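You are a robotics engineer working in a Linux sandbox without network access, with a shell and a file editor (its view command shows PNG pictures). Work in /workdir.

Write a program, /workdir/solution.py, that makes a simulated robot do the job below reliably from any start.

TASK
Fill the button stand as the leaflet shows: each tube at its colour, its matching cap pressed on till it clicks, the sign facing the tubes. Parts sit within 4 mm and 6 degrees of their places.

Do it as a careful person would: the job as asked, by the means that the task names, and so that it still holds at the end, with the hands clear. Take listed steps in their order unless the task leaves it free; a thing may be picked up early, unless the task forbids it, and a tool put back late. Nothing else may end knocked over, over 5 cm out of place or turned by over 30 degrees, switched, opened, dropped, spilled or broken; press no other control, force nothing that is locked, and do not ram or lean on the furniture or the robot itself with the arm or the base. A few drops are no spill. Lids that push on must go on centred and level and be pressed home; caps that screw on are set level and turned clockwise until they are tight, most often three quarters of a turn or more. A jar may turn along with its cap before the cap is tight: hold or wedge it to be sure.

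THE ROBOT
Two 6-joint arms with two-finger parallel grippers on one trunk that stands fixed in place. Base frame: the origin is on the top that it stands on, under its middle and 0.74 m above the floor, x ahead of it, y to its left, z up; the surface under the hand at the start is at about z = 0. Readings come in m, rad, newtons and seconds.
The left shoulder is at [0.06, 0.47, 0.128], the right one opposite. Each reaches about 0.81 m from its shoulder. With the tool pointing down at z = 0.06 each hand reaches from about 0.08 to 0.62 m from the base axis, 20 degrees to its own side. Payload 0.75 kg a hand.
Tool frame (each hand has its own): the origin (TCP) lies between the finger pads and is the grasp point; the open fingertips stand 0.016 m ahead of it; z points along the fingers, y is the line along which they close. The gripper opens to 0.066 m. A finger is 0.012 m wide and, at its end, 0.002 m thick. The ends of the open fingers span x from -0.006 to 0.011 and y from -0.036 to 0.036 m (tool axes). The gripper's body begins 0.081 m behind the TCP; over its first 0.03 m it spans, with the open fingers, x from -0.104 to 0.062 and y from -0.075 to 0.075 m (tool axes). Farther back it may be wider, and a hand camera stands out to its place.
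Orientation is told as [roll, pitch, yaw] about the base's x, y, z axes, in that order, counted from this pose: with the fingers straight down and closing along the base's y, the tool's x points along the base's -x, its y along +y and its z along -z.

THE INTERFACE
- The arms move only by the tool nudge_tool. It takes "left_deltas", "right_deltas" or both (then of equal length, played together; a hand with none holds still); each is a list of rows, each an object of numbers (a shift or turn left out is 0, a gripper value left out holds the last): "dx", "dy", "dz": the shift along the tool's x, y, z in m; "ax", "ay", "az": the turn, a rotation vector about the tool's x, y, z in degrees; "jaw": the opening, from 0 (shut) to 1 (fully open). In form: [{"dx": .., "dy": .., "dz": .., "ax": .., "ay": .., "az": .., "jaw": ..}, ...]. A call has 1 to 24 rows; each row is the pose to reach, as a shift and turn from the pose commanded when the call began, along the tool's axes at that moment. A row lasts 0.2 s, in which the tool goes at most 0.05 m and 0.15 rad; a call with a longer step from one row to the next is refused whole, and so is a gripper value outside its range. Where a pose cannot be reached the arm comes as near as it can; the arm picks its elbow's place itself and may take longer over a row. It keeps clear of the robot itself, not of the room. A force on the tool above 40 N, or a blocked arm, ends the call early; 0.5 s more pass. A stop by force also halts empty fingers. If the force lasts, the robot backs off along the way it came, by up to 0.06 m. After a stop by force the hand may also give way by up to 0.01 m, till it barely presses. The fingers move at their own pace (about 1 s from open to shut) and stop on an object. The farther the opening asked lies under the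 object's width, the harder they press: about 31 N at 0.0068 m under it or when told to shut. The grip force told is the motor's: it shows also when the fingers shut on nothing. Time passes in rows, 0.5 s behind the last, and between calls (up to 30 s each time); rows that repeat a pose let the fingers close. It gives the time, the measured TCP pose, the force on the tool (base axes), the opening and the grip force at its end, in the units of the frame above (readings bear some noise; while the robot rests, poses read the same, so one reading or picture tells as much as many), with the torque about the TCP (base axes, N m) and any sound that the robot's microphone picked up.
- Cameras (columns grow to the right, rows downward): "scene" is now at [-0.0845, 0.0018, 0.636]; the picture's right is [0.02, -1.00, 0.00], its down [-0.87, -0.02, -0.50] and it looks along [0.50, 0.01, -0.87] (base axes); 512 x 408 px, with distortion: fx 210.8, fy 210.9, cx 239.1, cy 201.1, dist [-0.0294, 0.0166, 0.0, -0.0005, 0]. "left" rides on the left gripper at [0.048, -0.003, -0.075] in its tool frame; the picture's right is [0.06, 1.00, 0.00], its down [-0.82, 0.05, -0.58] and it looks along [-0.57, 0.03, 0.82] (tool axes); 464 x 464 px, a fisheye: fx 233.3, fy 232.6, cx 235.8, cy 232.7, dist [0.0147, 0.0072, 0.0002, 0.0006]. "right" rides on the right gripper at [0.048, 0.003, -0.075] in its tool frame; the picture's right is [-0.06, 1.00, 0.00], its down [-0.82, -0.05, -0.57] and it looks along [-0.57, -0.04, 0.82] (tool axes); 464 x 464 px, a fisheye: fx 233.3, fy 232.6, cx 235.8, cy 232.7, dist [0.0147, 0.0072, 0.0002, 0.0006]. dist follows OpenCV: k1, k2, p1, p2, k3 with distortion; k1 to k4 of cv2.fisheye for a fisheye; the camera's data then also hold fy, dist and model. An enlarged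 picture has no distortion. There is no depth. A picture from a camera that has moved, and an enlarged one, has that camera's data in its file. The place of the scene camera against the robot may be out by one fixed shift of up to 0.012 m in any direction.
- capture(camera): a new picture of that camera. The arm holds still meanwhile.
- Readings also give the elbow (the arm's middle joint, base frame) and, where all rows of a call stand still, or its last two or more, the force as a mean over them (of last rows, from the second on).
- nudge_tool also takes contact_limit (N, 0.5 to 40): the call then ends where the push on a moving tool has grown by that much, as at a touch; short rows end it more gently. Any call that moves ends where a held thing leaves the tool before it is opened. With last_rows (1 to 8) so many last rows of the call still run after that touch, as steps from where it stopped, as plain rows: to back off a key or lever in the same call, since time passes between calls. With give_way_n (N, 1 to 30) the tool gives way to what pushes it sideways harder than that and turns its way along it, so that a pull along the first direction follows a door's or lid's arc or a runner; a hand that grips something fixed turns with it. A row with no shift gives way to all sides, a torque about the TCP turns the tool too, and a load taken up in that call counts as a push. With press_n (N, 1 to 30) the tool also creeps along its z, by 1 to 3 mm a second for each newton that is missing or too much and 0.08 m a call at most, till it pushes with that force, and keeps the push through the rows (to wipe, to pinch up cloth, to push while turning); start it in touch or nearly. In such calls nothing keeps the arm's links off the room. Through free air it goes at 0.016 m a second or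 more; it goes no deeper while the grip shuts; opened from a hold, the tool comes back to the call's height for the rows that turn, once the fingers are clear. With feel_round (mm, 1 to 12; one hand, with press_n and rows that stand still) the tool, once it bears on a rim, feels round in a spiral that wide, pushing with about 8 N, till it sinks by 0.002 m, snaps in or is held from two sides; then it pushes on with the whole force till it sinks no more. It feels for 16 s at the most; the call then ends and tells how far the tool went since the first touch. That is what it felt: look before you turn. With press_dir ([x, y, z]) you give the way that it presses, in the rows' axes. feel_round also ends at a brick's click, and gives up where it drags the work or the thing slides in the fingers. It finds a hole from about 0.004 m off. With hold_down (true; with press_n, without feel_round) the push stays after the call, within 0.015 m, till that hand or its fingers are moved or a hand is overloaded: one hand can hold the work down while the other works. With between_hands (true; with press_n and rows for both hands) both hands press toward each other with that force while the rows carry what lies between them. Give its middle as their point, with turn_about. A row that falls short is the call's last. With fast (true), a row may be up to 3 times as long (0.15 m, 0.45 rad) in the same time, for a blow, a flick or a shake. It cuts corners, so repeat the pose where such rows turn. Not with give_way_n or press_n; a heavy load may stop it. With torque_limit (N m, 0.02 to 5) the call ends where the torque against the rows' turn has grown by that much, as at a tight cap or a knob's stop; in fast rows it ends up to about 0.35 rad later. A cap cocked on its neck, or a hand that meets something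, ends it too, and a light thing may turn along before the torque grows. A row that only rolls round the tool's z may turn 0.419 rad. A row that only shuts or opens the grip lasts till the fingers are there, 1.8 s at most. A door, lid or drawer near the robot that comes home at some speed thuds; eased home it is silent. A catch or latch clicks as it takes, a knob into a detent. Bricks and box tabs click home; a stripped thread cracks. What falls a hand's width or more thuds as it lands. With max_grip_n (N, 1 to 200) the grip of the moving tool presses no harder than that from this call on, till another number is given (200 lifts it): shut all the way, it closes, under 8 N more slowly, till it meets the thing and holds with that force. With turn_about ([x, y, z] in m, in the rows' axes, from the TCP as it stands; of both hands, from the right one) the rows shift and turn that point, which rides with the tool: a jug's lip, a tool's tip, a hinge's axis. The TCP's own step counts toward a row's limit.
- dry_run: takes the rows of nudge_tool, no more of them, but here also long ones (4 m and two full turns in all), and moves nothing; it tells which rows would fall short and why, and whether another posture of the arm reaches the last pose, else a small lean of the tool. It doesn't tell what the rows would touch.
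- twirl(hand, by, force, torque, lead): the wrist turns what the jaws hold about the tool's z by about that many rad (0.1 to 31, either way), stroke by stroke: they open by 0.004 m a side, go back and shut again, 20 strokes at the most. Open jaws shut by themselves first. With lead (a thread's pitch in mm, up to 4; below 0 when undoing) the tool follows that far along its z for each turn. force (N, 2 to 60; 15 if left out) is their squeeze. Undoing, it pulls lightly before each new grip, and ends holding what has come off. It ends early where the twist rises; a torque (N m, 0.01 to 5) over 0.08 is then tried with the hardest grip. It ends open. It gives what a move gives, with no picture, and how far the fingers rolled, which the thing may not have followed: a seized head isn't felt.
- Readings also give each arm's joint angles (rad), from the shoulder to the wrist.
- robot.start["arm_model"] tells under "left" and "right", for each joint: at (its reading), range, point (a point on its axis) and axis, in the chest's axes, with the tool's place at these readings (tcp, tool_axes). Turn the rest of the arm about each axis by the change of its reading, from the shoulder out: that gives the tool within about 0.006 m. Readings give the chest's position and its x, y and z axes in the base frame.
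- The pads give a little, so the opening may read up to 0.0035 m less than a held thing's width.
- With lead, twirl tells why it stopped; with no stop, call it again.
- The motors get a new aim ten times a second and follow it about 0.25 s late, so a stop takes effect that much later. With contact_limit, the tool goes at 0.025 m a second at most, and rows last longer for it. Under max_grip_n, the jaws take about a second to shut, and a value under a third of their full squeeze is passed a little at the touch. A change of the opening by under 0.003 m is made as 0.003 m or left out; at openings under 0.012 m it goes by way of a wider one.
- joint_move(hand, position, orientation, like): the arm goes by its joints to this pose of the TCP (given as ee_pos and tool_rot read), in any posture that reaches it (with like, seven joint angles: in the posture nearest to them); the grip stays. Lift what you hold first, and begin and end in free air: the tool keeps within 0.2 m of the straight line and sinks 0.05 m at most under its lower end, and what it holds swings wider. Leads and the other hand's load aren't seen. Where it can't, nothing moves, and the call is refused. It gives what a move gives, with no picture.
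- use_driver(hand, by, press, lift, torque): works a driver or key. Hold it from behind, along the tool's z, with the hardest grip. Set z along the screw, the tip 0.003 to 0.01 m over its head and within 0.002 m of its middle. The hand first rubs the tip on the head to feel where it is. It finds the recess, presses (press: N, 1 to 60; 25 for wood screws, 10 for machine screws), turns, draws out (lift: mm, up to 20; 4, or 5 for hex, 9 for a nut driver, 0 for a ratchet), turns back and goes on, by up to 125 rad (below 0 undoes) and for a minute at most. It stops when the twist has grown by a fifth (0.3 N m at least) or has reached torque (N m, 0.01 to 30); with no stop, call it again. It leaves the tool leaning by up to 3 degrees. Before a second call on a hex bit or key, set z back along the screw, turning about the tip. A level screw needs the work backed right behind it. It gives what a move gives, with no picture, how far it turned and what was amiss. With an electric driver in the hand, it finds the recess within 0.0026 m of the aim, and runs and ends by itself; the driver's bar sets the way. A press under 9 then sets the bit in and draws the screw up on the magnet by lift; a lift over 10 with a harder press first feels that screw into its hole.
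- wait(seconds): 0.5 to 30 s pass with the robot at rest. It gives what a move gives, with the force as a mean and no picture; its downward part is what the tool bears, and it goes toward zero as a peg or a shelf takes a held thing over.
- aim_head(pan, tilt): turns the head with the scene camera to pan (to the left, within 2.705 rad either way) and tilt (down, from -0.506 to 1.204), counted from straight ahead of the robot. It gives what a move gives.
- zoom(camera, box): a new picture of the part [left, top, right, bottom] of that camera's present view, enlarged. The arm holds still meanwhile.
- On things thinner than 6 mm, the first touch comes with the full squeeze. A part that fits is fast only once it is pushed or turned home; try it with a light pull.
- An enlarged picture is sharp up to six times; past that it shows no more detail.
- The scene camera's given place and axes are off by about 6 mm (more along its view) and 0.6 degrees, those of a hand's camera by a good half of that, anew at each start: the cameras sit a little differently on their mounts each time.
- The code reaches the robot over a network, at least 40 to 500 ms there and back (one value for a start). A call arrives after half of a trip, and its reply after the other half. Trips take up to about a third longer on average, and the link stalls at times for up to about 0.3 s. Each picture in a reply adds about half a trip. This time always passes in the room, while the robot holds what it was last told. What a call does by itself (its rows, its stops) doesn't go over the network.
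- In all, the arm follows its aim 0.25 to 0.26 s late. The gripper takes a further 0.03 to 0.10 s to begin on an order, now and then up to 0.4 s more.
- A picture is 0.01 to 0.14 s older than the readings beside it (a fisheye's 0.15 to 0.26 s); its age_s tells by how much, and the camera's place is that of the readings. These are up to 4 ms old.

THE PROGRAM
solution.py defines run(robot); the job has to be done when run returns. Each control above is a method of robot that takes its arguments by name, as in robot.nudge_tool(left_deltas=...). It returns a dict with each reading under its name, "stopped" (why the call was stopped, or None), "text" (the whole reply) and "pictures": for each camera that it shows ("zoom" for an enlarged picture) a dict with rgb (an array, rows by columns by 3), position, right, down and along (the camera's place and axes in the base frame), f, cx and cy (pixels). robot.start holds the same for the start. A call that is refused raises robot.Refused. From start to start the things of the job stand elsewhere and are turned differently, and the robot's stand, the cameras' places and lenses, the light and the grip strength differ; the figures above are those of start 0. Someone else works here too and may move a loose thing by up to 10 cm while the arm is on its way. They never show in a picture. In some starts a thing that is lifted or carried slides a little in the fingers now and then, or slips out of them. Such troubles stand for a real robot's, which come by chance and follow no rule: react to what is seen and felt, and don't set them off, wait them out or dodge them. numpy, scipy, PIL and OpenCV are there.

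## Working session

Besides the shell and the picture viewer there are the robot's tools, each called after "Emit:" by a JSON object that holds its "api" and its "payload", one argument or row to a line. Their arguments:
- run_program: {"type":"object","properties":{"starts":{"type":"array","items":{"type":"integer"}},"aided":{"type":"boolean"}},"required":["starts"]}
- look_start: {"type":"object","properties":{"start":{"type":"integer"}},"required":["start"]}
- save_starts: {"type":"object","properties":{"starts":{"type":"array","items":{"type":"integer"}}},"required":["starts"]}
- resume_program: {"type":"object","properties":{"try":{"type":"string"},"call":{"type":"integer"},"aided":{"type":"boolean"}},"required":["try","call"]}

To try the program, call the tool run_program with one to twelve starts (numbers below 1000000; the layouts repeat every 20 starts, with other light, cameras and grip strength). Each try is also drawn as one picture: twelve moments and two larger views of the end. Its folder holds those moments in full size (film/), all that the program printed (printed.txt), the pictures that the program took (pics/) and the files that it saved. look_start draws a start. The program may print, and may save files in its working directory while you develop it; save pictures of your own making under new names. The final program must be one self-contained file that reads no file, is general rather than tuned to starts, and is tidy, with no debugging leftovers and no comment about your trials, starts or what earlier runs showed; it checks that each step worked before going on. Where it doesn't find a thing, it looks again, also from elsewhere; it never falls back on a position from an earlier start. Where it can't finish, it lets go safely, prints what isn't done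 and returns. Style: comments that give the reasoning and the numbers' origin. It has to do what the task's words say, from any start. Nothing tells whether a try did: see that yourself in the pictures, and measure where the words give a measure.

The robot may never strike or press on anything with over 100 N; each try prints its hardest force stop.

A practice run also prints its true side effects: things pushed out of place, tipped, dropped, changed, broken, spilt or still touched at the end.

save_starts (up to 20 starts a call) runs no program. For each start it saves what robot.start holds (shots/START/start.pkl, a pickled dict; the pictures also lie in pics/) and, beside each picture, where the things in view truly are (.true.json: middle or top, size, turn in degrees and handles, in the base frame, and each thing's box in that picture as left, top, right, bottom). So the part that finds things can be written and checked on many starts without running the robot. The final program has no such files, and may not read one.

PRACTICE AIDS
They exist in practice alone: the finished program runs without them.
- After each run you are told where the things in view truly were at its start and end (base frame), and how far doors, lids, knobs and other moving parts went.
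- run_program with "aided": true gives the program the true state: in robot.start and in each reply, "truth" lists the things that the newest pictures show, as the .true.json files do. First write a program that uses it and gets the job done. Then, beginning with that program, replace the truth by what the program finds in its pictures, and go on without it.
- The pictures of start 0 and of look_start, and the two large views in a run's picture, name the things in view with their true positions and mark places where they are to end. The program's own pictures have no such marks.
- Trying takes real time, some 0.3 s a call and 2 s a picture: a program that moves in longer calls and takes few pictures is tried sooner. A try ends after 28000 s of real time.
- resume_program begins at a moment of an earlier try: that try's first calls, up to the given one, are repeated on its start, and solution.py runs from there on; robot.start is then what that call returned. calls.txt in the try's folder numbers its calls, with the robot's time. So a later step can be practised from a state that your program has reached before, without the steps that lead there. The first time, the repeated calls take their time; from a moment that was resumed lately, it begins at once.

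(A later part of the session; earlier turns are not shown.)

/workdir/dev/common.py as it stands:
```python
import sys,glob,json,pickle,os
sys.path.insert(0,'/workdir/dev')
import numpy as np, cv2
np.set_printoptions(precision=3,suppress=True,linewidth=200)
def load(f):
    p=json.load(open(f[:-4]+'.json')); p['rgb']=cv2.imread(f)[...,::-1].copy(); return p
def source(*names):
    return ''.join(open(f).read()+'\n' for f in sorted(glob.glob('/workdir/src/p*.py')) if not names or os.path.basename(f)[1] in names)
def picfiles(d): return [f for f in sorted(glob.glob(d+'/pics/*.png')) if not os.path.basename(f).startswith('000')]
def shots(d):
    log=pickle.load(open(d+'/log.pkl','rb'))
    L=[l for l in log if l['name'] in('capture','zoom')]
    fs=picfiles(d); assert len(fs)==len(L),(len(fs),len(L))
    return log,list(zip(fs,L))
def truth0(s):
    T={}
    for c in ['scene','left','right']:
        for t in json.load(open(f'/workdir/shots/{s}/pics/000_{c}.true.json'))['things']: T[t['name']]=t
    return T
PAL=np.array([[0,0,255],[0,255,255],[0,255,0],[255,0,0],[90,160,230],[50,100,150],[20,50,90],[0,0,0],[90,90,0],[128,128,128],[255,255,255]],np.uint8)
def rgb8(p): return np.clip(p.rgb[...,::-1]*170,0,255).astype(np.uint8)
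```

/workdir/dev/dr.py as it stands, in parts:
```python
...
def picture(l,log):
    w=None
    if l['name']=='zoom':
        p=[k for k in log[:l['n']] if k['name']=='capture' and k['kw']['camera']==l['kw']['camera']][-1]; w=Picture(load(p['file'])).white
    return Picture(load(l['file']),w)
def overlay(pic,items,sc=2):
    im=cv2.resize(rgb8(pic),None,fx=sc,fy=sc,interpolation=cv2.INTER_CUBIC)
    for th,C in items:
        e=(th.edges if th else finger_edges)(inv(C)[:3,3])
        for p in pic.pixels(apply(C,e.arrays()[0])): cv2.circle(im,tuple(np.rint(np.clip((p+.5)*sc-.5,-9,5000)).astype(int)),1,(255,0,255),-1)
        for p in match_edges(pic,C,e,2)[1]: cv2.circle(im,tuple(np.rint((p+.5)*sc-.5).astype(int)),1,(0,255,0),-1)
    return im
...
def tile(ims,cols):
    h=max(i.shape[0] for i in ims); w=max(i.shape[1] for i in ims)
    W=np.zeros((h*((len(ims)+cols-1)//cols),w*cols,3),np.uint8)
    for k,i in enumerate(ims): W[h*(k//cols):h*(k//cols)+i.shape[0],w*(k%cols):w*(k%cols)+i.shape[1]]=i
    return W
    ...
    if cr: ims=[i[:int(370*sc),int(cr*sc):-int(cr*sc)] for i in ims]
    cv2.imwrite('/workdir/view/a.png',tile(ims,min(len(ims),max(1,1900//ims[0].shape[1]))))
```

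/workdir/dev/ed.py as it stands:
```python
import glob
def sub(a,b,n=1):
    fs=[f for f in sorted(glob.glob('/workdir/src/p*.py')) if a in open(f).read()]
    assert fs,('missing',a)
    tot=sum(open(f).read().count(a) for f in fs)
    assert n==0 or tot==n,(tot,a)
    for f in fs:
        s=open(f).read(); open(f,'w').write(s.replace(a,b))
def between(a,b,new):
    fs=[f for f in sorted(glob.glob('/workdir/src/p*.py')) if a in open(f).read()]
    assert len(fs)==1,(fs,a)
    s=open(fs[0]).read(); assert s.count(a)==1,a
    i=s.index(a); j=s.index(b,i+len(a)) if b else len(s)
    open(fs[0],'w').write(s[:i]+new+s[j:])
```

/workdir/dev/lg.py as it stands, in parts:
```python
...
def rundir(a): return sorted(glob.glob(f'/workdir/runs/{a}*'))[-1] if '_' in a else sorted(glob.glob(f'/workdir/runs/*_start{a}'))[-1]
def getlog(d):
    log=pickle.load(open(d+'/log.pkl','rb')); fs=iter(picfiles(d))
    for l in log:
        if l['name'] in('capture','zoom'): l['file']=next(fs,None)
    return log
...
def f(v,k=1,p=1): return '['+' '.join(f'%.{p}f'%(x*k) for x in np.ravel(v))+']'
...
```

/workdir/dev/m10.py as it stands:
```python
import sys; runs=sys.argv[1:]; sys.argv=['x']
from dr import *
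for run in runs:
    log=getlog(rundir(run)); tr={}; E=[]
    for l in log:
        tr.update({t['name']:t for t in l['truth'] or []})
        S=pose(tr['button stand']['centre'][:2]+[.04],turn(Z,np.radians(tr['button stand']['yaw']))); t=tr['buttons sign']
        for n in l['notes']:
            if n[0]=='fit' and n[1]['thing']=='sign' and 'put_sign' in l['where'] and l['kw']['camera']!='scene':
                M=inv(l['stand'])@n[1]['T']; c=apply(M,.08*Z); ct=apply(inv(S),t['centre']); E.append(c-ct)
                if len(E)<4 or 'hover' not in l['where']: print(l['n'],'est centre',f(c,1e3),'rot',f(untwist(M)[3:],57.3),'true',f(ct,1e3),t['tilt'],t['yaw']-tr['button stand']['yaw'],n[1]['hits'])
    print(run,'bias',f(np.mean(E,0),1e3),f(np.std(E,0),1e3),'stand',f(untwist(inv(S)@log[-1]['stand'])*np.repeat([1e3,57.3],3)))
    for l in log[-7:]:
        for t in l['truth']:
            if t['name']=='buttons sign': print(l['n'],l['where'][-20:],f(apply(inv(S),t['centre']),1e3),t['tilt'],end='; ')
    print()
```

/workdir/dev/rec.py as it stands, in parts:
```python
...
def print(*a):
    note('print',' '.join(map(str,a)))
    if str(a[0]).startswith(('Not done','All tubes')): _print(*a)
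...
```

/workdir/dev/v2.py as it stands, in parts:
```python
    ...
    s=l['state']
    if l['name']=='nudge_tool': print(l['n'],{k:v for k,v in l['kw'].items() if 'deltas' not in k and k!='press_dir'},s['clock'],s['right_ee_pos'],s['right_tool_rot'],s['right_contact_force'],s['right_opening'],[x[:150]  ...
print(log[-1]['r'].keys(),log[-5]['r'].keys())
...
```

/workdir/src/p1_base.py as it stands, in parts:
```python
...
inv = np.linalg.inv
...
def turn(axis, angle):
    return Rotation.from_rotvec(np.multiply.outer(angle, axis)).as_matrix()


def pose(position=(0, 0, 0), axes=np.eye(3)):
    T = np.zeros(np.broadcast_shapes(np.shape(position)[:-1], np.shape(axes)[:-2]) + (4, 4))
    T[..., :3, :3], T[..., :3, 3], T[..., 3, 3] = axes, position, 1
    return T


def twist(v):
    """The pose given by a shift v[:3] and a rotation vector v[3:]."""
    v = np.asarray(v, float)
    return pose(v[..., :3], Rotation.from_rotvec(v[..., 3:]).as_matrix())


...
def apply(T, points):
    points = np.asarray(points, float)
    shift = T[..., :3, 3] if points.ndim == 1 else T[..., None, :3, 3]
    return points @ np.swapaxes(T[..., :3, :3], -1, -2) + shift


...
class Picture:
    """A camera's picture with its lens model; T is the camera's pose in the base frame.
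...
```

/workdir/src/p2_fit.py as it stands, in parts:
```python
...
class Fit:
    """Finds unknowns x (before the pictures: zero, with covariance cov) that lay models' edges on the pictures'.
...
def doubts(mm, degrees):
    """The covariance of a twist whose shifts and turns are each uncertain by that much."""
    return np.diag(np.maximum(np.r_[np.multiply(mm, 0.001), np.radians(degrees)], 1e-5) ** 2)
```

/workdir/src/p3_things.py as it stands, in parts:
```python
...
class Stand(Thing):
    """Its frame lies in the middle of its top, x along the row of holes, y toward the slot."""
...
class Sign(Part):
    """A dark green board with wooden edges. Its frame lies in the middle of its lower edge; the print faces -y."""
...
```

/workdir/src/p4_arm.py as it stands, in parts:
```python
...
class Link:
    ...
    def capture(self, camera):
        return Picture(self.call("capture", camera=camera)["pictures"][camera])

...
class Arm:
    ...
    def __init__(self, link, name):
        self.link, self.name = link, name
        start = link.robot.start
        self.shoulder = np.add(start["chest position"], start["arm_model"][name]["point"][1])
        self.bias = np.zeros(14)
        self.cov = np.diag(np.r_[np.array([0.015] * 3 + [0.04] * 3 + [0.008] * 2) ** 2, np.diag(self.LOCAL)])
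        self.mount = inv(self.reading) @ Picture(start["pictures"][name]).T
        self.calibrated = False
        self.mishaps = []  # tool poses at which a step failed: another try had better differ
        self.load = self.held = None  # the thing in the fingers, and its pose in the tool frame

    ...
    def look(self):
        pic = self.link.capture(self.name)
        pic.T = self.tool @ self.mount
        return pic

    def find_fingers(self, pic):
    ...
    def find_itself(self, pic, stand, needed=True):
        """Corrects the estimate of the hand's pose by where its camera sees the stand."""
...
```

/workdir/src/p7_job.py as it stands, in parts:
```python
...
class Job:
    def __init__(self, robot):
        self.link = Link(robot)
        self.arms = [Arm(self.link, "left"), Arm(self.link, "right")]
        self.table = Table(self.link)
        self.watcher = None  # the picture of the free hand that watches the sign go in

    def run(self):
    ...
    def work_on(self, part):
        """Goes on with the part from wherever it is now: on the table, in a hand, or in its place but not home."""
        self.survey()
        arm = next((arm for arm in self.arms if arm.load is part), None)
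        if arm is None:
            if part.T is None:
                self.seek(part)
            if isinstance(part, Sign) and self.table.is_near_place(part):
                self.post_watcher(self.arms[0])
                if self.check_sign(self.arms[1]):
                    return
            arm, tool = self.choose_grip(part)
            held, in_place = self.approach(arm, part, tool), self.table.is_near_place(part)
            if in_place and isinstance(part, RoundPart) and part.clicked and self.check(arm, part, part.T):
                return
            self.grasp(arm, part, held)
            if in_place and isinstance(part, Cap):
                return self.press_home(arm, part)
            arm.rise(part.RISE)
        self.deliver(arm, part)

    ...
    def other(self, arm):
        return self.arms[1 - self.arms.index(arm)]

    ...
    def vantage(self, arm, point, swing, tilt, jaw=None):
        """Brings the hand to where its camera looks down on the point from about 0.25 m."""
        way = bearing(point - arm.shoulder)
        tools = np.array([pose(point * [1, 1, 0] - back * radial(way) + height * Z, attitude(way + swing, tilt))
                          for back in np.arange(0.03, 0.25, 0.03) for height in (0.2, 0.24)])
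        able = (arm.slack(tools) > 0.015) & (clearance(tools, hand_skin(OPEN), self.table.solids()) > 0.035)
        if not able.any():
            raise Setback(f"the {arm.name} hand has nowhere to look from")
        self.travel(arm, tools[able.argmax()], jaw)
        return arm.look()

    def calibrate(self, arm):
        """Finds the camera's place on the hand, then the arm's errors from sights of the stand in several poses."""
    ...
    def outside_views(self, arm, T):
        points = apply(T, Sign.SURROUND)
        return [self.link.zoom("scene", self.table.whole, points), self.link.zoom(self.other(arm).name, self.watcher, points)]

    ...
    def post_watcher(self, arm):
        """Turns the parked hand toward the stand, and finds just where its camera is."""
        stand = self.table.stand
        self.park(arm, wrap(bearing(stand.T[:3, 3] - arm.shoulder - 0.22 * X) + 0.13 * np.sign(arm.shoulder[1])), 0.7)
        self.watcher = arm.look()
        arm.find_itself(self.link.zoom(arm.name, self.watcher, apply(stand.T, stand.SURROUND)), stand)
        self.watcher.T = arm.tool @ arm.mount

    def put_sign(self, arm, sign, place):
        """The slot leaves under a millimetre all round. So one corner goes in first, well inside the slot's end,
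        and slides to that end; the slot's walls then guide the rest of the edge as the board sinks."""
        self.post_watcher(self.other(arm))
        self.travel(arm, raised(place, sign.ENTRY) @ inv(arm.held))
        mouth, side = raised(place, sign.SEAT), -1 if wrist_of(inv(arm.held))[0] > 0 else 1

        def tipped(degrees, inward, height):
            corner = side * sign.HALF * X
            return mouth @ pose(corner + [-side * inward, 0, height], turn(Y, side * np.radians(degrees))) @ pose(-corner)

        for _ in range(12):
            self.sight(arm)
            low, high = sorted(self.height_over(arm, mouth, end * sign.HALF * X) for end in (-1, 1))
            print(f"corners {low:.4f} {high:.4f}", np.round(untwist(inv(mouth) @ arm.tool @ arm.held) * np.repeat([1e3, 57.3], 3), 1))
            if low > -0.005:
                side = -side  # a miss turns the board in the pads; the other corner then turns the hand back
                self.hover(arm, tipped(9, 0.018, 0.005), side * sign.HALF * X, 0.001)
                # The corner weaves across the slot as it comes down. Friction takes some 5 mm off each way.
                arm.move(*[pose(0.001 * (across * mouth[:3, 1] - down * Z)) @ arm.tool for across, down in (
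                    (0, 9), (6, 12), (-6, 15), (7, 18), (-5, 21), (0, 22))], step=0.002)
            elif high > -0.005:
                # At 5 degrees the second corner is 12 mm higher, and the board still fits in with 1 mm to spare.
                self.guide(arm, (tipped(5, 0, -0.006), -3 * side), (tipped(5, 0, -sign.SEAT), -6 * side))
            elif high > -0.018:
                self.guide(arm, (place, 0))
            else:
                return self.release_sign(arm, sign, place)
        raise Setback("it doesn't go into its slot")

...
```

Emit:
{"api": "run_program", "payload": {
  "starts": [24,26,28,29,20,23],
  "aided": true
}}

```text
start 24: the program ran to its end; ended at 193 s after 114 calls; force stops 0; side effects: none; picture: runs/013_start24/film.png
truly, at the start (base frame, m): button stand middle [0.4, -0.065, 0.02], turned 15.0 degrees; red button tube middle [0.286, 0.284, 0.045], turned 56.0 degrees; yellow button tube middle [0.358, 0.252, 0.045], turned -144.0 degrees; green button tube middle [0.173, 0.13, 0.045], turned -43.0 degrees; blue button tube middle [0.306, 0.17, 0.045], turned 95.0 degrees; buttons sign middle [0.452, -0.361, 0.085], turned -65.0 degrees; red button cap middle [0.349, -0.214, 0.01], turned 104.0 degrees; yellow button cap middle [0.143, -0.113, 0.01], turned 96.0 degrees; green button cap middle [0.317, -0.287, 0.01], turned 28.0 degrees; blue button cap middle [0.25, -0.279, 0.01], turned 119.0 degrees; sign holder middle [0.452, -0.361, 0.015], turned -65.0 degrees; leaflet middle [0.658, 0.043, 0.133], turned -91.0 degrees; purple sieve middle [0.385, 0.458, 0.012], turned 35.0 degrees; orange sieve middle [0.26, 0.458, 0.012], turned -65.0 degrees
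truly, at the end (base frame, m): button stand middle [0.4, -0.065, 0.02], turned 15.0 degrees; red button tube middle [0.286, 0.284, 0.045], turned 56.0 degrees; yellow button tube middle [0.358, 0.252, 0.045], turned -144.0 degrees; green button tube middle [0.173, 0.13, 0.045], turned -43.0 degrees; blue button tube middle [0.306, 0.17, 0.045], turned 95.0 degrees; buttons sign middle [0.39, -0.031, 0.094], turned 15.0 degrees; red button cap middle [0.349, -0.214, 0.01], turned 104.0 degrees; yellow button cap middle [0.143, -0.113, 0.01], turned 96.0 degrees; green button cap middle [0.317, -0.287, 0.01], turned 28.0 degrees; blue button cap middle [0.25, -0.279, 0.01], turned 119.0 degrees; orange sieve middle [0.26, 0.458, 0.012], turned -65.0 degrees; purple sieve middle [0.385, 0.458, 0.012], turned 35.0 degrees; catch pan middle [0.26, 0.588, 0.012], turned -90.0 degrees; green sieve middle [0.385, 0.588, 0.012], turned -15.0 degrees; sign holder middle [0.449, -0.363, 0.015], turned -66.0 degrees; bead funnel middle [0.495, 0.61, 0.035], turned -90.0 degrees

start 26: the program ran to its end; ended at 127 s after 81 calls; force stops 0; side effects: none; picture: runs/013_start26/film.png
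truly, at the start (base frame, m): button stand middle [0.389, -0.051, 0.02], turned -56.0 degrees; red button tube middle [0.433, 0.172, 0.045], turned 100.0 degrees; yellow button tube middle [0.337, 0.295, 0.045], turned 126.0 degrees; green button tube middle [0.367, 0.199, 0.045], turned -40.0 degrees; blue button tube middle [0.289, 0.115, 0.045], turned -85.0 degrees; buttons sign middle [0.445, -0.327, 0.085], turned -90.0 degrees; red button cap middle [0.353, -0.242, 0.01], turned 91.0 degrees; yellow button cap middle [0.193, -0.201, 0.01], turned -93.0 degrees; green button cap middle [0.318, -0.321, 0.01], turned 106.0 degrees; blue button cap middle [0.203, -0.295, 0.01], turned -27.0 degrees; sign holder middle [0.445, -0.327, 0.015], turned -90.0 degrees; leaflet middle [0.634, -0.1, 0.133], turned -93.0 degrees; purple sieve middle [0.385, 0.458, 0.012], turned 35.0 degrees; orange sieve middle [0.26, 0.458, 0.012], turned -65.0 degrees
truly, at the end (base frame, m): button stand middle [0.389, -0.051, 0.02], turned -56.0 degrees; red button tube middle [0.433, 0.172, 0.045], turned 100.0 degrees; yellow button tube middle [0.337, 0.295, 0.045], turned 126.0 degrees; green button tube middle [0.367, 0.199, 0.045], turned -40.0 degrees; blue button tube middle [0.289, 0.115, 0.045], turned -85.0 degrees; buttons sign middle [0.42, -0.03, 0.094], turned -56.0 degrees; red button cap middle [0.353, -0.242, 0.01], turned 91.0 degrees; yellow button cap middle [0.193, -0.201, 0.01], turned -93.0 degrees; green button cap middle [0.318, -0.321, 0.01], turned 106.0 degrees; blue button cap middle [0.203, -0.295, 0.01], turned -27.0 degrees; orange sieve middle [0.26, 0.458, 0.012], turned -65.0 degrees; purple sieve middle [0.385, 0.458, 0.012], turned 35.0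 degrees; catch pan middle [0.26, 0.588, 0.012], turned -90.0 degrees; green sieve middle [0.385, 0.588, 0.012], turned -15.0 degrees; sign holder middle [0.44, -0.327, 0.015], turned -91.0 degrees; bead funnel middle [0.495, 0.61, 0.035], turned -90.0 degrees

start 28: the program ran to its end; ended at 175 s after 98 calls; force stops 0; side effects: none; picture: runs/013_start28/film.png
truly, at the start (base frame, m): button stand middle [0.274, -0.001, 0.02], turned -15.0 degrees; red button tube middle [0.331, 0.146, 0.045], turned 171.0 degrees; yellow button tube middle [0.368, 0.301, 0.045], turned 10.0 degrees; green button tube middle [0.234, 0.181, 0.045], turned -18.0 degrees; blue button tube middle [0.379, 0.211, 0.045], turned -37.0 degrees; buttons sign middle [0.516, -0.256, 0.085], turned -60.0 degrees; red button cap middle [0.316, -0.172, 0.01], turned -39.0 degrees; yellow button cap middle [0.168, -0.162, 0.01], turned 120.0 degrees; green button cap middle [0.355, -0.284, 0.01], turned 38.0 degrees; blue button cap middle [0.196, -0.336, 0.01], turned 12.0 degrees; sign holder middle [0.516, -0.256, 0.015], turned -60.0 degrees; leaflet middle [0.563, 0.15, 0.133], turned -88.0 degrees
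truly, at the end (base frame, m): button stand middle [0.274, -0.001, 0.02], turned -15.0 degrees; red button tube middle [0.331, 0.146, 0.045], turned 171.0 degrees; yellow button tube middle [0.368, 0.301, 0.045], turned 10.0 degrees; green button tube middle [0.234, 0.181, 0.045], turned -18.0 degrees; blue button tube middle [0.379, 0.211, 0.045], turned -37.0 degrees; buttons sign middle [0.283, 0.036, 0.094], turned -15.0 degrees; red button cap middle [0.316, -0.172, 0.01], turned -39.0 degrees; yellow button cap middle [0.168, -0.162, 0.01], turned 120.0 degrees; green button cap middle [0.355, -0.284, 0.01], turned 38.0 degrees; blue button cap middle [0.196, -0.336, 0.01], turned 12.0 degrees; orange sieve middle [0.26, 0.558, 0.012], turned -65.0 degrees; purple sieve middle [0.385, 0.558, 0.012], turned 35.0 degrees; catch pan middle [0.26, 0.688, 0.012], turned -90.0 degrees; green sieve middle [0.385, 0.688, 0.012], turned -15.0 degrees; sign holder middle [0.516, -0.256, 0.015], turned -60.0 degrees; bead funnel middle [0.495, 0.71, 0.035], turned -90.0 degrees

start 29: the program ran to its end; ended at 155 s after 92 calls; force stops 0; side effects: none; picture: runs/013_start29/film.png
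truly, at the start (base frame, m): button stand middle [0.33, 0.014, 0.02], turned 43.0 degrees; red button tube middle [0.201, 0.323, 0.045], turned 79.0 degrees; yellow button tube middle [0.341, 0.378, 0.045], turned -104.0 degrees; green button tube middle [0.142, 0.238, 0.045], turned -133.0 degrees; blue button tube middle [0.379, 0.305, 0.045], turned 13.0 degrees; buttons sign middle [0.432, -0.289, 0.085], turned -90.0 degrees; red button cap middle [0.319, -0.185, 0.01], turned -112.0 degrees; yellow button cap middle [0.123, -0.15, 0.01], turned 43.0 degrees; green button cap middle [0.351, -0.287, 0.01], turned 9.0 degrees; blue button cap middle [0.247, -0.306, 0.01], turned -76.0 degrees; sign holder middle [0.432, -0.289, 0.015], turned -90.0 degrees; leaflet middle [0.627, 0.043, 0.133], turned -85.0 degrees; purple sieve middle [0.385, 0.558, 0.012], turned 35.0 degrees; orange sieve middle [0.26, 0.558, 0.012], turned -65.0 degrees
truly, at the end (base frame, m): button stand middle [0.33, 0.014, 0.02], turned 43.0 degrees; red button tube middle [0.201, 0.323, 0.045], turned 79.0 degrees; yellow button tube middle [0.341, 0.378, 0.045], turned -104.0 degrees; green button tube middle [0.142, 0.238, 0.045], turned -133.0 degrees; blue button tube middle [0.379, 0.305, 0.045], turned 13.0 degrees; buttons sign middle [0.302, 0.043, 0.094], turned 43.0 degrees; red button cap middle [0.319, -0.185, 0.01], turned -112.0 degrees; yellow button cap middle [0.123, -0.15, 0.01], turned 43.0 degrees; green button cap middle [0.351, -0.287, 0.01], turned 9.0 degrees; blue button cap middle [0.247, -0.306, 0.01], turned -76.0 degrees; orange sieve middle [0.26, 0.558, 0.012], turned -65.0 degrees; purple sieve middle [0.385, 0.558, 0.012], turned 35.0 degrees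; sign holder middle [0.431, -0.289, 0.015], turned -90.0 degrees; catch pan middle [0.26, 0.688, 0.012], turned -90.0 degrees; green sieve middle [0.385, 0.688, 0.012], turned -15.0 degrees; bead funnel middle [0.495, 0.71, 0.035], turned -90.0 degrees

start 20: the program ran to its end; ended at 174 s after 95 calls; force stops 0; side effects: none; picture: runs/013_start20/film.png
truly, at the start (base frame, m): button stand middle [0.374, -0.044, 0.02], turned 59.0 degrees; red button tube middle [0.272, 0.271, 0.045], turned 178.0 degrees; yellow button tube middle [0.259, 0.212, 0.045], turned 80.0 degrees; green button tube middle [0.174, 0.058, 0.045], turned 1.0 degrees; blue button tube middle [0.431, 0.181, 0.045], turned -19.0 degrees; buttons sign middle [0.453, -0.293, 0.085], turned -95.0 degrees; red button cap middle [0.355, -0.302, 0.01], turned -96.0 degrees; yellow button cap middle [0.221, -0.192, 0.01], turned -1.0 degrees; green button cap middle [0.253, -0.277, 0.01], turned -143.0 degrees; blue button cap middle [0.113, -0.202, 0.01], turned 154.0 degrees; sign holder middle [0.453, -0.293, 0.015], turned -95.0 degrees; leaflet middle [0.632, 0.091, 0.133], turned -88.0 degrees
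truly, at the end (base frame, m): button stand middle [0.374, -0.044, 0.02], turned 59.0 degrees; red button tube middle [0.272, 0.271, 0.045], turned 178.0 degrees; yellow button tube middle [0.259, 0.212, 0.045], turned 80.0 degrees; green button tube middle [0.174, 0.058, 0.045], turned 1.0 degrees; blue button tube middle [0.431, 0.181, 0.045], turned -19.0 degrees; buttons sign middle [0.341, -0.025, 0.094], turned 59.0 degrees; red button cap middle [0.355, -0.302, 0.01], turned -96.0 degrees; yellow button cap middle [0.221, -0.192, 0.01], turned -1.0 degrees; green button cap middle [0.253, -0.277, 0.01], turned -143.0 degrees; blue button cap middle [0.113, -0.202, 0.01], turned 154.0 degrees; orange sieve middle [0.26, 0.508, 0.012], turned -65.0 degrees; purple sieve middle [0.385, 0.508, 0.012], turned 35.0 degrees; catch pan middle [0.26, 0.638, 0.012], turned -90.0 degrees; sign holder middle [0.456, -0.293, 0.015], turned -95.0 degrees; green sieve middle [0.385, 0.638, 0.012], turned -15.0 degrees; bead funnel middle [0.495, 0.66, 0.035], turned -90.0 degrees

start 23: the program ran to its end; ended at 157 s after 86 calls; force stops 0; side effects: none; picture: runs/013_start23/film.png
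truly, at the start (base frame, m): button stand middle [0.397, 0.043, 0.02], turned 2.0 degrees; red button tube middle [0.438, 0.226, 0.045], turned -106.0 degrees; yellow button tube middle [0.384, 0.37, 0.045], turned 138.0 degrees; green button tube middle [0.282, 0.178, 0.045], turned 44.0 degrees; blue button tube middle [0.285, 0.262, 0.045], turned 141.0 degrees; buttons sign middle [0.479, -0.209, 0.085], turned -81.0 degrees; red button cap middle [0.301, -0.121, 0.01], turned 64.0 degrees; yellow button cap middle [0.222, -0.014, 0.01], turned 156.0 degrees; green button cap middle [0.27, -0.285, 0.01], turned -113.0 degrees; blue button cap middle [0.105, -0.133, 0.01], turned 168.0 degrees; sign holder middle [0.479, -0.209, 0.015], turned -81.0 degrees; leaflet middle [0.643, 0.114, 0.133], turned -92.0 degrees; purple sieve middle [0.385, 0.558, 0.012], turned 35.0 degrees; orange sieve middle [0.26, 0.558, 0.012], turned -65.0 degrees
truly, at the end (base frame, m): button stand middle [0.397, 0.043, 0.02], turned 2.0 degrees; red button tube middle [0.438, 0.226, 0.045], turned -106.0 degrees; yellow button tube middle [0.384, 0.37, 0.045], turned 138.0 degrees; green button tube middle [0.282, 0.178, 0.045], turned 44.0 degrees; blue button tube middle [0.285, 0.262, 0.045], turned 141.0 degrees; buttons sign middle [0.395, 0.081, 0.094], turned 2.0 degrees; red button cap middle [0.301, -0.121, 0.01], turned 64.0 degrees; yellow button cap middle [0.222, -0.014, 0.01], turned 156.0 degrees; green button cap middle [0.27, -0.285, 0.01], turned -113.0 degrees; blue button cap middle [0.105, -0.133, 0.01], turned 168.0 degrees; orange sieve middle [0.26, 0.558, 0.012], turned -65.0 degrees; purple sieve middle [0.385, 0.558, 0.012], turned 35.0 degrees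; catch pan middle [0.26, 0.688, 0.012], turned -90.0 degrees; green sieve middle [0.385, 0.688, 0.012], turned -15.0 degrees; sign holder middle [0.477, -0.209, 0.015], turned -81.0 degrees; bead funnel middle [0.495, 0.71, 0.035], turned -90.0 degrees
```

```bash
cd /workdir/dev && python3 sm.py 013 v | sed 's/tube\[.*cap\[[^]]*\] t[0-9]*//' ; python3 m10.py 013_start{20,23,24,26,28,29} | grep bias
```

```text
013_start20 95 snaps 0   sign[-0.7 -0.1 0.0] t0 
     61:corners 0.0254 0.0262 [-0.9 -2.8 25.8 -1.   0.3  0.1]
     79:corners -0.0152 0.0070 [15.9 -1.5 -4.1  0.4 -9.1 -0. ]
     83:corners -0.0260 -0.0125 [  1.4  -1.9 -19.3  -0.   -5.5  -0.3]
     87:corners -0.0286 -0.0285 [  0.4  -1.6 -28.5   0.1   0.   -0.2]
     94:end [ 1.8 -3.9 -2.3  0.1 -0.5  0.3]
013_start23 86 snaps 0   sign[-0.7 -0.2 0.0] t0 
     60:corners 0.0427 0.0458 [ 4.8  2.7 44.3 -1.4 -1.3  0.9]
     70:corners -0.0220 -0.0008 [ 16.5   0.7 -11.4   0.3  -8.7   0. ]
     74:corners -0.0231 -0.0102 [  1.7   0.9 -16.6   0.2  -5.3  -0.1]
     78:corners -0.0286 -0.0236 [  2.2  -0.9 -26.1   0.6  -2.1  -0.7]
     85:end [ 1.1 -0.2 -3.4  0.1  0.3  0. ]
013_start24 114 snaps 0   sign[-0.9 -2.8 0.0] t2 
     38:sign: it isn't where it was
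     63:corners 0.0339 0.0354 [ 0.3  0.  34.6 -0.3 -0.6  0.4]
     74:corners -0.0165 0.0047 [15.7 -1.8 -5.9  0.4 -8.7  0.1]
     78:corners -0.0038 -0.0026 [-7.8 -0.9 -3.2  1.4  0.5 -0.3]
     97:corners -0.0233 -0.0002 [-18.4  -1.8 -11.7  -0.3   9.5   0. ]
     101:corners -0.0246 -0.0135 [  1.5  -0.2 -19.1  -0.2   4.5  -0.3]
     105:corners -0.0283 -0.0267 [  1.9  -1.7 -27.5  -0.    0.6  -0.3]
     113:end [ 0.2  6.6 -3.4  4.8  0.4  0.2]
013_start26 81 snaps 0   sign[-0.1 -0.8 0.0] t0 
     52:corners 0.0291 0.0338 [11.1  6.6 31.5  0.8 -2.  -1. ]
     64:corners -0.0218 0.0018 [-16.4  -0.4 -10.    0.    9.7  -0.3]
     68:corners -0.0254 -0.0174 [  1.9  -1.6 -21.4  -0.3   3.3  -0. ]
     72:corners -0.0297 -0.0281 [  0.8  -0.6 -28.9  -0.1   0.6  -0.3]
     80:end [ 0.4  1.3 -3.8 -0.3  0.3  0.4]
013_start28 98 snaps 0   sign[-0.9 -0.1 0.0] t0 
     53:corners 0.0330 0.0349 [ 5.4 -4.2 34.   0.7 -0.8 -0.6]
     84:corners -0.0132 0.0048 [15.2 -0.5 -4.2  0.5 -7.4 -0.1]
     88:corners -0.0279 -0.0241 [ -2.8  -1.2 -26.    0.2  -1.6  -0.2]
     97:end [-2.6 -0.9 -5.7 -0.5  0.7  0.5]
013_start29 92 snaps 0   sign[-0.7 2.1 0.0] t2 
     58:corners 0.0210 0.0242 [ 2.  -8.1 22.6 -1.3  1.3  0.1]
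     76:corners -0.0220 -0.0009 [ 17.3  -0.6 -11.5  -0.1  -8.7   0.3]
     80:corners -0.0223 -0.0084 [  1.6  -1.3 -15.3   0.2  -5.7  -0.2]
     84:corners -0.0264 -0.0252 [ -3.1  -1.1 -25.8   0.2   0.5  -0.1]
     91:end [ 0.5 -1.4 -3.2 -1.1  0.4  0.2]
013_start20 bias [0.0 -1.0 -1.6] [6.6 1.6 1.4] stand [-4.0 -4.7 0.0 0.0 0.0 0.7]
013_start23 bias [-1.6 0.0 -4.5] [4.6 1.2 5.4] stand [-17.0 4.3 0.0 0.0 0.0 0.2]
013_start24 bias [2.2 0.4 -2.6] [7.0 1.2 1.8] stand [3.4 3.1 0.0 0.0 0.0 0.5]
013_start26 bias [1.9 1.4 -2.9] [4.2 0.7 0.9] stand [10.5 4.1 0.0 0.0 0.0 -0.4]
013_start28 bias [-0.9 0.6 -4.1] [7.4 1.0 2.3] stand [1.0 -8.4 0.0 0.0 0.0 0.7]
013_start29 bias [0.0 -0.9 -3.3] [6.9 1.1 3.2] stand [-9.2 0.7 0.0 0.0 0.0 -0.3]
```

```bash
cd /workdir/dev && cat > v8.py <<'E'
import sys; args=sys.argv[1:]; sys.argv=['x']
from dr import *
ims=[]
for run in args:
    log=getlog(rundir(run)); tr={}
    for l in log: tr.update({t['name']:t for t in l['truth'] or []})
    L=[l for l in log if l['name']=='zoom'][-2:]
    S=pose(tr['button stand']['centre'][:2]+[.04],turn(Z,np.radians(tr['button stand']['yaw'])))
    for l in L:
        d=[n[1] for n in l['notes'] if n[0]=='fit'][0]; pic=picture(l,log)
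        C=inv(d['cam'])@l['stand']; s=Stand(); s.colours=[0,1,2,3]
        Cs=C@pose([-.0005,.0382,-.026])
        # stand residual refit in this picture
        fit=Fit([(pic,s.edges,lambda x:C@twist(x))],doubts([3,3,3],[.5,.5,.5]),np.zeros(6))
        fs=Fit([(pic,Sign().edges,lambda x:Cs@pose(.1*Z)@twist(x)@pose(-.1*Z))],doubts([3,.3,3],[.1,.5,.5]),np.zeros(6))
        print(run,l['kw']['camera'],'stand',f(fit.x*np.repeat([1e3,57],3)),fit.hits,'sign',f(fs.x*np.repeat([1e3,57],3)),fs.hits,'eye',f(inv(C)[:3,3],1e3,0))
        ims.append(overlay(pic,[(Sign(),Cs),(s,C)],1))
cv2.imwrite('/workdir/view/a.png',tile(ims,4))
E
python3 v8.py 013_start{20,23,26,28}
```

```text
013_start20 scene stand [-0.0 0.3 0.3 0.0 0.1 -0.0] 203 sign [-0.1 -0.3 2.3 -0.2 -0.2 -0.1] 129 eye [-193 409 599]
013_start20 left stand [3.5 -1.7 -2.1 0.3 0.1 0.4] 205 sign [1.3 0.0 0.3 0.0 0.4 -0.2] 52 eye [346 304 297]
013_start23 scene stand [0.1 -0.1 -0.2 0.1 0.1 -0.0] 345 sign [1.0 -0.3 -1.5 0.1 -0.3 -0.0] 93 eye [-476 -29 600]
013_start23 right stand [0.9 -2.9 -2.2 -0.1 0.3 -0.3] 185 sign [2.0 -0.1 -3.4 0.0 0.2 -0.4] 106 eye [-122 -439 300]
013_start26 scene stand [0.2 -0.0 0.0 -0.0 0.0 -0.0] 291 sign [0.3 -0.0 -0.8 0.0 0.1 0.1] 169 eye [-308 -367 594]
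013_start26 left stand [-2.8 4.0 -2.1 -0.2 0.3 0.5] 340 sign [8.5 0.1 8.7 -0.0 -0.2 0.7] 98 eye [-443 158 299]
013_start28 scene stand [0.0 -0.0 -0.1 -0.1 -0.0 -0.0] 253 sign [0.7 -0.1 -2.1 -0.0 -0.2 -0.2] 95 eye [-351 -76 592]
013_start28 left stand [-1.5 -1.6 -1.3 0.1 -0.3 -0.2] 16 sign [-0.7 0.1 0.0 0.0 0.8 0.6] 77 eye [-102 396 302]
```

View /workdir/view/a.png

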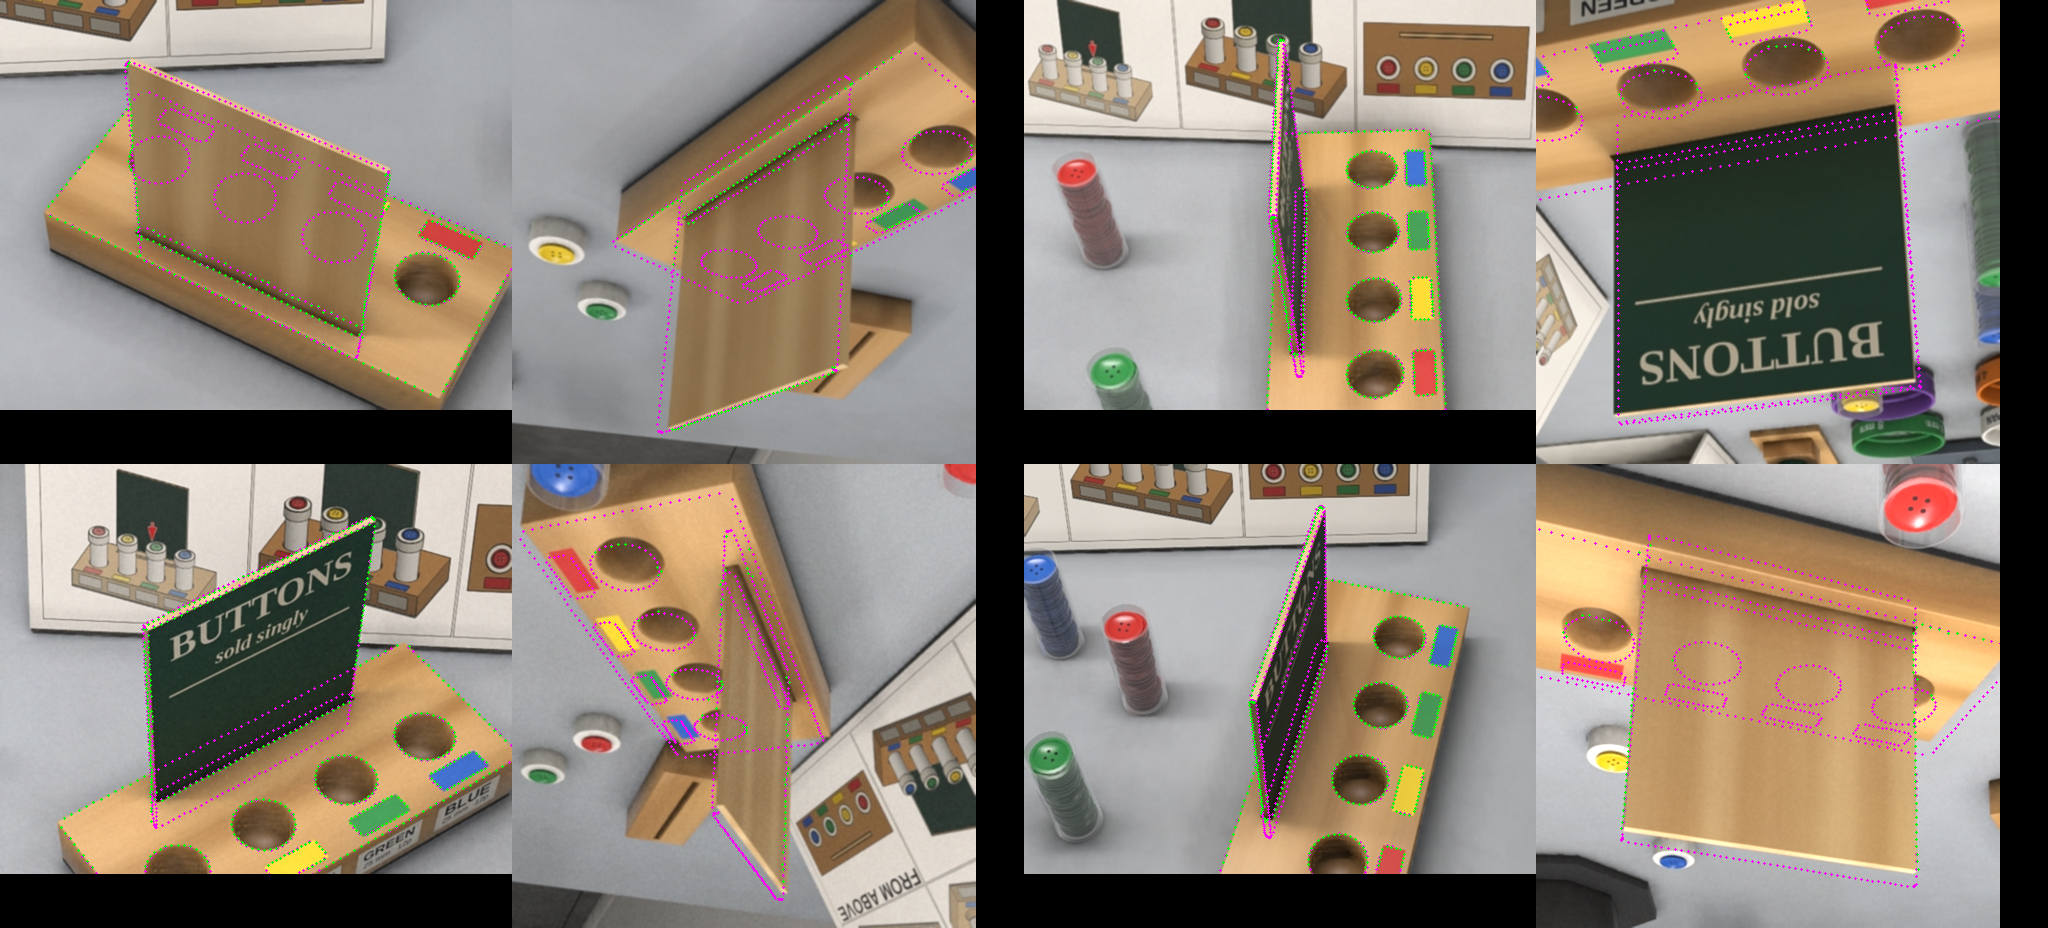

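```bash
cd /workdir/dev && python3 - <<'E'
import sys; sys.argv=['x']
from dr import *
for run in ('013_start23','013_start26'):
    log=getlog(rundir(run))
    L=[l for l in log if 'post_watcher' in l['where']]; w=L[-1]['kw']['camera']; n0=L[0]['n']
    for l in log[n0-1:n0+5]+log[n0+5::8]:
        s=l['state']; o=''
        if 'file' in l and l['kw']['camera']==w:
            j=load(l['file']); o=f(j['position'],1e3)+f(j['along'],1,4)+' f%.0f c%.0f %.0f'%(j['f'],j['cx'],j['cy'])+''.join(f(n[1]['x']*np.repeat([1e3,57],3))+str(n[1]['hits']) for n in l['notes'] if n[0]=='fit' and n[1]['thing']=='stand')
        print(l['n'],l['where'][-25:],f(s[w+'_ee_pos'],1e3),f(s[w+'_tool_rot'],57.3,2),o)
E
```

```text
54 >post_watcher>park>travel [313.4 -319.9 313.1] [1.32 -39.19 76.21] 
55 ver>put_sign>post_watcher [313.4 -319.9 313.1] [1.32 -39.19 76.21] [291.3 -401.8 340.4][0.2462 0.9304 -0.2715] f233 c236 233
56 ver>put_sign>post_watcher [313.4 -319.9 313.1] [1.32 -39.19 76.21] [291.3 -401.7 340.5][0.2461 0.9304 -0.2714] f738 c240 503[0.0 6.9 1.0 0.3 -0.0 -0.3]442
57 deliver>put_sign>travel [313.5 -319.5 313.7] [1.20 -39.31 76.44] 
58 deliver>put_sign>sight [313.5 -319.5 313.7] [1.20 -39.31 76.44] 
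59 _sign>sight>outside_views [313.5 -319.5 313.7] [1.20 -39.31 76.44] 
60 _sign>sight>outside_views [313.5 -319.5 313.7] [1.20 -39.31 76.44] [291.6 -401.4 340.9][0.2452 0.9310 -0.2705] f1109 c190 336
68 deliver>put_sign>sight [313.4 -318.7 314.5] [1.09 -39.42 76.61] 
76 deliver>put_sign>sight [313.3 -318.5 314.7] [1.03 -39.42 76.72] 
84 >check_sign>outside_views [313.3 -318.3 314.7] [0.97 -39.48 76.78] 
46 >post_watcher>park>travel [295.7 325.5 311.4] [1.43 -38.51 -77.07] 
47 ver>put_sign>post_watcher [295.7 325.5 311.4] [1.43 -38.51 -77.07] [272.7 406.6 340.4][0.2665 -0.9216 -0.2824] f233 c236 233
48 ver>put_sign>post_watcher [295.7 325.5 311.4] [1.43 -38.51 -77.07] [272.7 406.5 340.4][0.2663 -0.9216 -0.2824] f1039 c297 612[-3.5 -0.7 0.5 0.2 -0.2 0.3]348
49 deliver>put_sign>travel [295.5 325.3 311.9] [1.38 -38.51 -77.18] 
50 deliver>put_sign>sight [295.5 325.3 311.9] [1.38 -38.51 -77.18] 
51 _sign>sight>outside_views [295.5 325.3 311.9] [1.38 -38.51 -77.18] 
52 _sign>sight>outside_views [295.5 325.3 311.9] [1.38 -38.51 -77.18] [272.7 406.3 340.8][0.2655 -0.9220 -0.2817] f894 c188 381
60 deliver>put_sign [295.5 324.6 313.0] [1.60 -38.62 -77.53] 
68 _sign>sight>outside_views [295.5 324.4 313.3] [1.60 -38.62 -77.58] [273.1 405.6 342.1][0.2623 -0.9236 -0.2796] f899 c193 459
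76 _sign>release_sign>let_go [295.5 324.2 313.5] [1.72 -38.56 -77.70] 
```

```bash
cd /workdir/dev && python3 - <<'E'
from ed import *
sub('''        pic = self.link.capture(self.name)
        pic.T = self.tool @ self.mount
        return pic
''','''        self.view = self.link.capture(self.name)
        self.view.T = self.tool @ self.mount
        return self.view

    def zoom(self, points):
        self.view.T = self.tool @ self.mount  # an idle arm creeps a little while the other one works
        return self.link.zoom(self.name, self.view, points)
''')
sub('''        self.mount = inv(self.reading) @ Picture(start["pictures"][name]).T
''','''        self.view = Picture(start["pictures"][name])  # the camera's newest whole picture
        self.mount = inv(self.reading) @ self.view.T
''')
sub("self.link.zoom(self.other(arm).name, self.watcher, points)]","self.other(arm).zoom(points)]")
sub('''        self.watcher = arm.look()
        arm.find_itself(self.link.zoom(arm.name, self.watcher, apply(stand.T, stand.SURROUND)), stand)
        self.watcher.T = arm.tool @ arm.mount
''','''        arm.look()
        arm.find_itself(arm.zoom(apply(stand.T, stand.SURROUND)), stand)
''')
sub("        self.watcher = None  # the picture of the free hand that watches the sign go in\n","")
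sub("if low > -0.005:","if low > -0.007:")
sub("(tipped(5, 0, -0.006), -3 * side)","(tipped(5, 0, -0.008), -3 * side)")
E
cd .. && python3 dev/sm.py 012_start25 | awk -F: '{k=$2 $3} k!=p{print} {p=k}' ; cd dev; python3 lg.py 012_start25 108-122 'blue tube' 'green tube' | cut -c1-220; python3 dr.py 012_start25 120,121,122,123 1 0 plain
```

```text
     86:green tube: not seen in the fingers
     116:blue tube: the blue tube left the fingers
     145:blue tube: no camera shows it
     454:Not done: blue tube, blue cap
108 grasp>settle nudg l n8 p[444.4 161.6 124.4] F[1.0 -0.2 0.7] o53.6 <greube [405 20 59] t0> <bluube [442 170 45] t0>
109 grasp>settle nudg l n9 p[443.3 161.6 123.0] F[0.7 0.6 1.2] o53.6 <greube [405 20 59] t0> <bluube [442 170 45] t0>
110 grasp capt l | blue tube [-0.8 -2.8 -2.0][0.3 0.3 -0.0] 115/0.71 <greube [405 20 59] t0> <bluube [442 170 45] t0>
111 grasp>lower nudg l n13 p[443.3 161.7 73.2] F[-0.5 0.8 1.5] o53.6 contact=6 <greube [405 20 59] t0> <bluube [442 170 45] t0>
112 grasp capt l | blue tube [-1.1 0.7 1.6][0.7 0.3 -0.0] 103/0.63 <greube [405 20 59] t0> <bluube [442 170 45] t0>
113 grasp>jaws nudg l n1 p[443.0 161.1 72.3] F[-0.7 1.1 2.5] o30.6 <greube [405 20 59] t0> <bluube [441 170 45] t0>
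114  nudg l n9 p[438.7 164.5 106.7] F[0.9 0.0 -2.4] o31.0 <greube [405 20 59] t0> <bluube [436 174 80] t2>
115  nudg l n5 p[443.7 159.9 124.6] F[0.3 -1.1 -2.4] o30.4 <greube [405 20 59] t0> <bluube [442 168 84] t1>
116 deliver>travel nudg l n9 p[459.0 112.3 163.0] F[-0.1 0.7 0.2] o0.0 STOP stopped in row 4 (.. the held thing left the  || blue tube: the blue tube left the fingers <greube [405 20 59] t0> <bluube [503 148 16] t90>
117 survey>park>travel nudg l n19 p[279.5 442.3 267.0] F[2.0 -1.4 1.6] o66.0 <greube [405 20 59] t0> <bluube [503 148 16] t90>
118 survey>survey capt s <greube [405 20 59] t0> <bluube [503 148 16] t90>
119 survey>survey zoom s | stand [2.5 0.8 0.4][-0.0 -0.0 -1.6] 295/0.75 <greube [405 20 59] t0> <bluube [503 148 16] t90>
120 survey>survey zoom s <greube [405 20 59] t0> <bluube [503 148 16] t90>
121 survey>survey zoom s <greube [405 20 59] t0> <bluube [503 148 16] t90>
122 survey>survey zoom s | sign [0.3 0.8 -1.5][-0.6 0.8 1.5] 152/0.58 <greube [405 20 59] t0> <bluube [503 148 16] t90>Traceback (most recent call last):
  File "/workdir/dev/dr.py", line 30, in <module>
    ims=[draw(log[int(n)-1],log,sc,len(sys.argv)>5) for n in sys.argv[2].split(',')]
         ~~~~^^^^^^^^^^^^^^^^^^^^^^^^^^^^^^^^^^^^^^
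  File "/workdir/dev/dr.py", line 20, in draw
    im=overlay(picture(l,log),[] if plain else [(thing_of(n[1]['thing']),n[1]['C']) for n in l['notes'] if n[0]=='fit'],sc)
               ~~~~~~~^^^^^^^
  File "/workdir/dev/dr.py", line 11, in picture
    return Picture(load(l['file']),w)
                        ~^^^^^^^^
KeyError: 'file'
```

```bash
cd /workdir/dev; python3 - <<'E'
import sys; sys.argv=['x']
from dr import *
log=getlog(rundir('012_start25'))
print([t for t in log[119]['truth'] if 'blue button tube' in t['name']])
for l in log[122:150]: print(l['n'],l['where'],l['name'],end='; ')
E
python3 dr.py 012_start25 118,120,122 1.2 0 plain
```

```text
[{'name': 'blue button tube', 'centre': [0.503, 0.148, 0.016], 'size': [0.032, 0.032, 0.09], 'yaw': 55.0, 'tilt': 90, 'foot_top_z': [-0.006, 0.038]}]
123 seek>vantage>travel nudge_tool; 124 seek>vantage capture; 125 seek>park>travel nudge_tool; 126 seek>vantage>travel nudge_tool; 127 seek>vantage capture; 128 seek>park>travel nudge_tool; 129 seek>vantage>travel nudge_tool; 130 seek>vantage capture; 131 seek>park>travel nudge_tool; 132 seek>vantage>travel nudge_tool; 133 seek>vantage capture; 134 seek>park>travel nudge_tool; 135 seek>vantage>travel nudge_tool; 136 seek>vantage capture; 137 seek>park>travel nudge_tool; 138 seek>vantage>travel nudge_tool; 139 seek>vantage capture; 140 seek>park>travel nudge_tool; 141 seek>vantage>travel nudge_tool; 142 seek>vantage capture; 143 seek>park>travel nudge_tool; 144 seek>vantage>travel nudge_tool; 145 seek>vantage capture; 146 survey>park>travel nudge_tool; 147 survey>survey capture; 148 survey>survey zoom; 149 survey>survey zoom; 150 survey>survey zoom; 
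```

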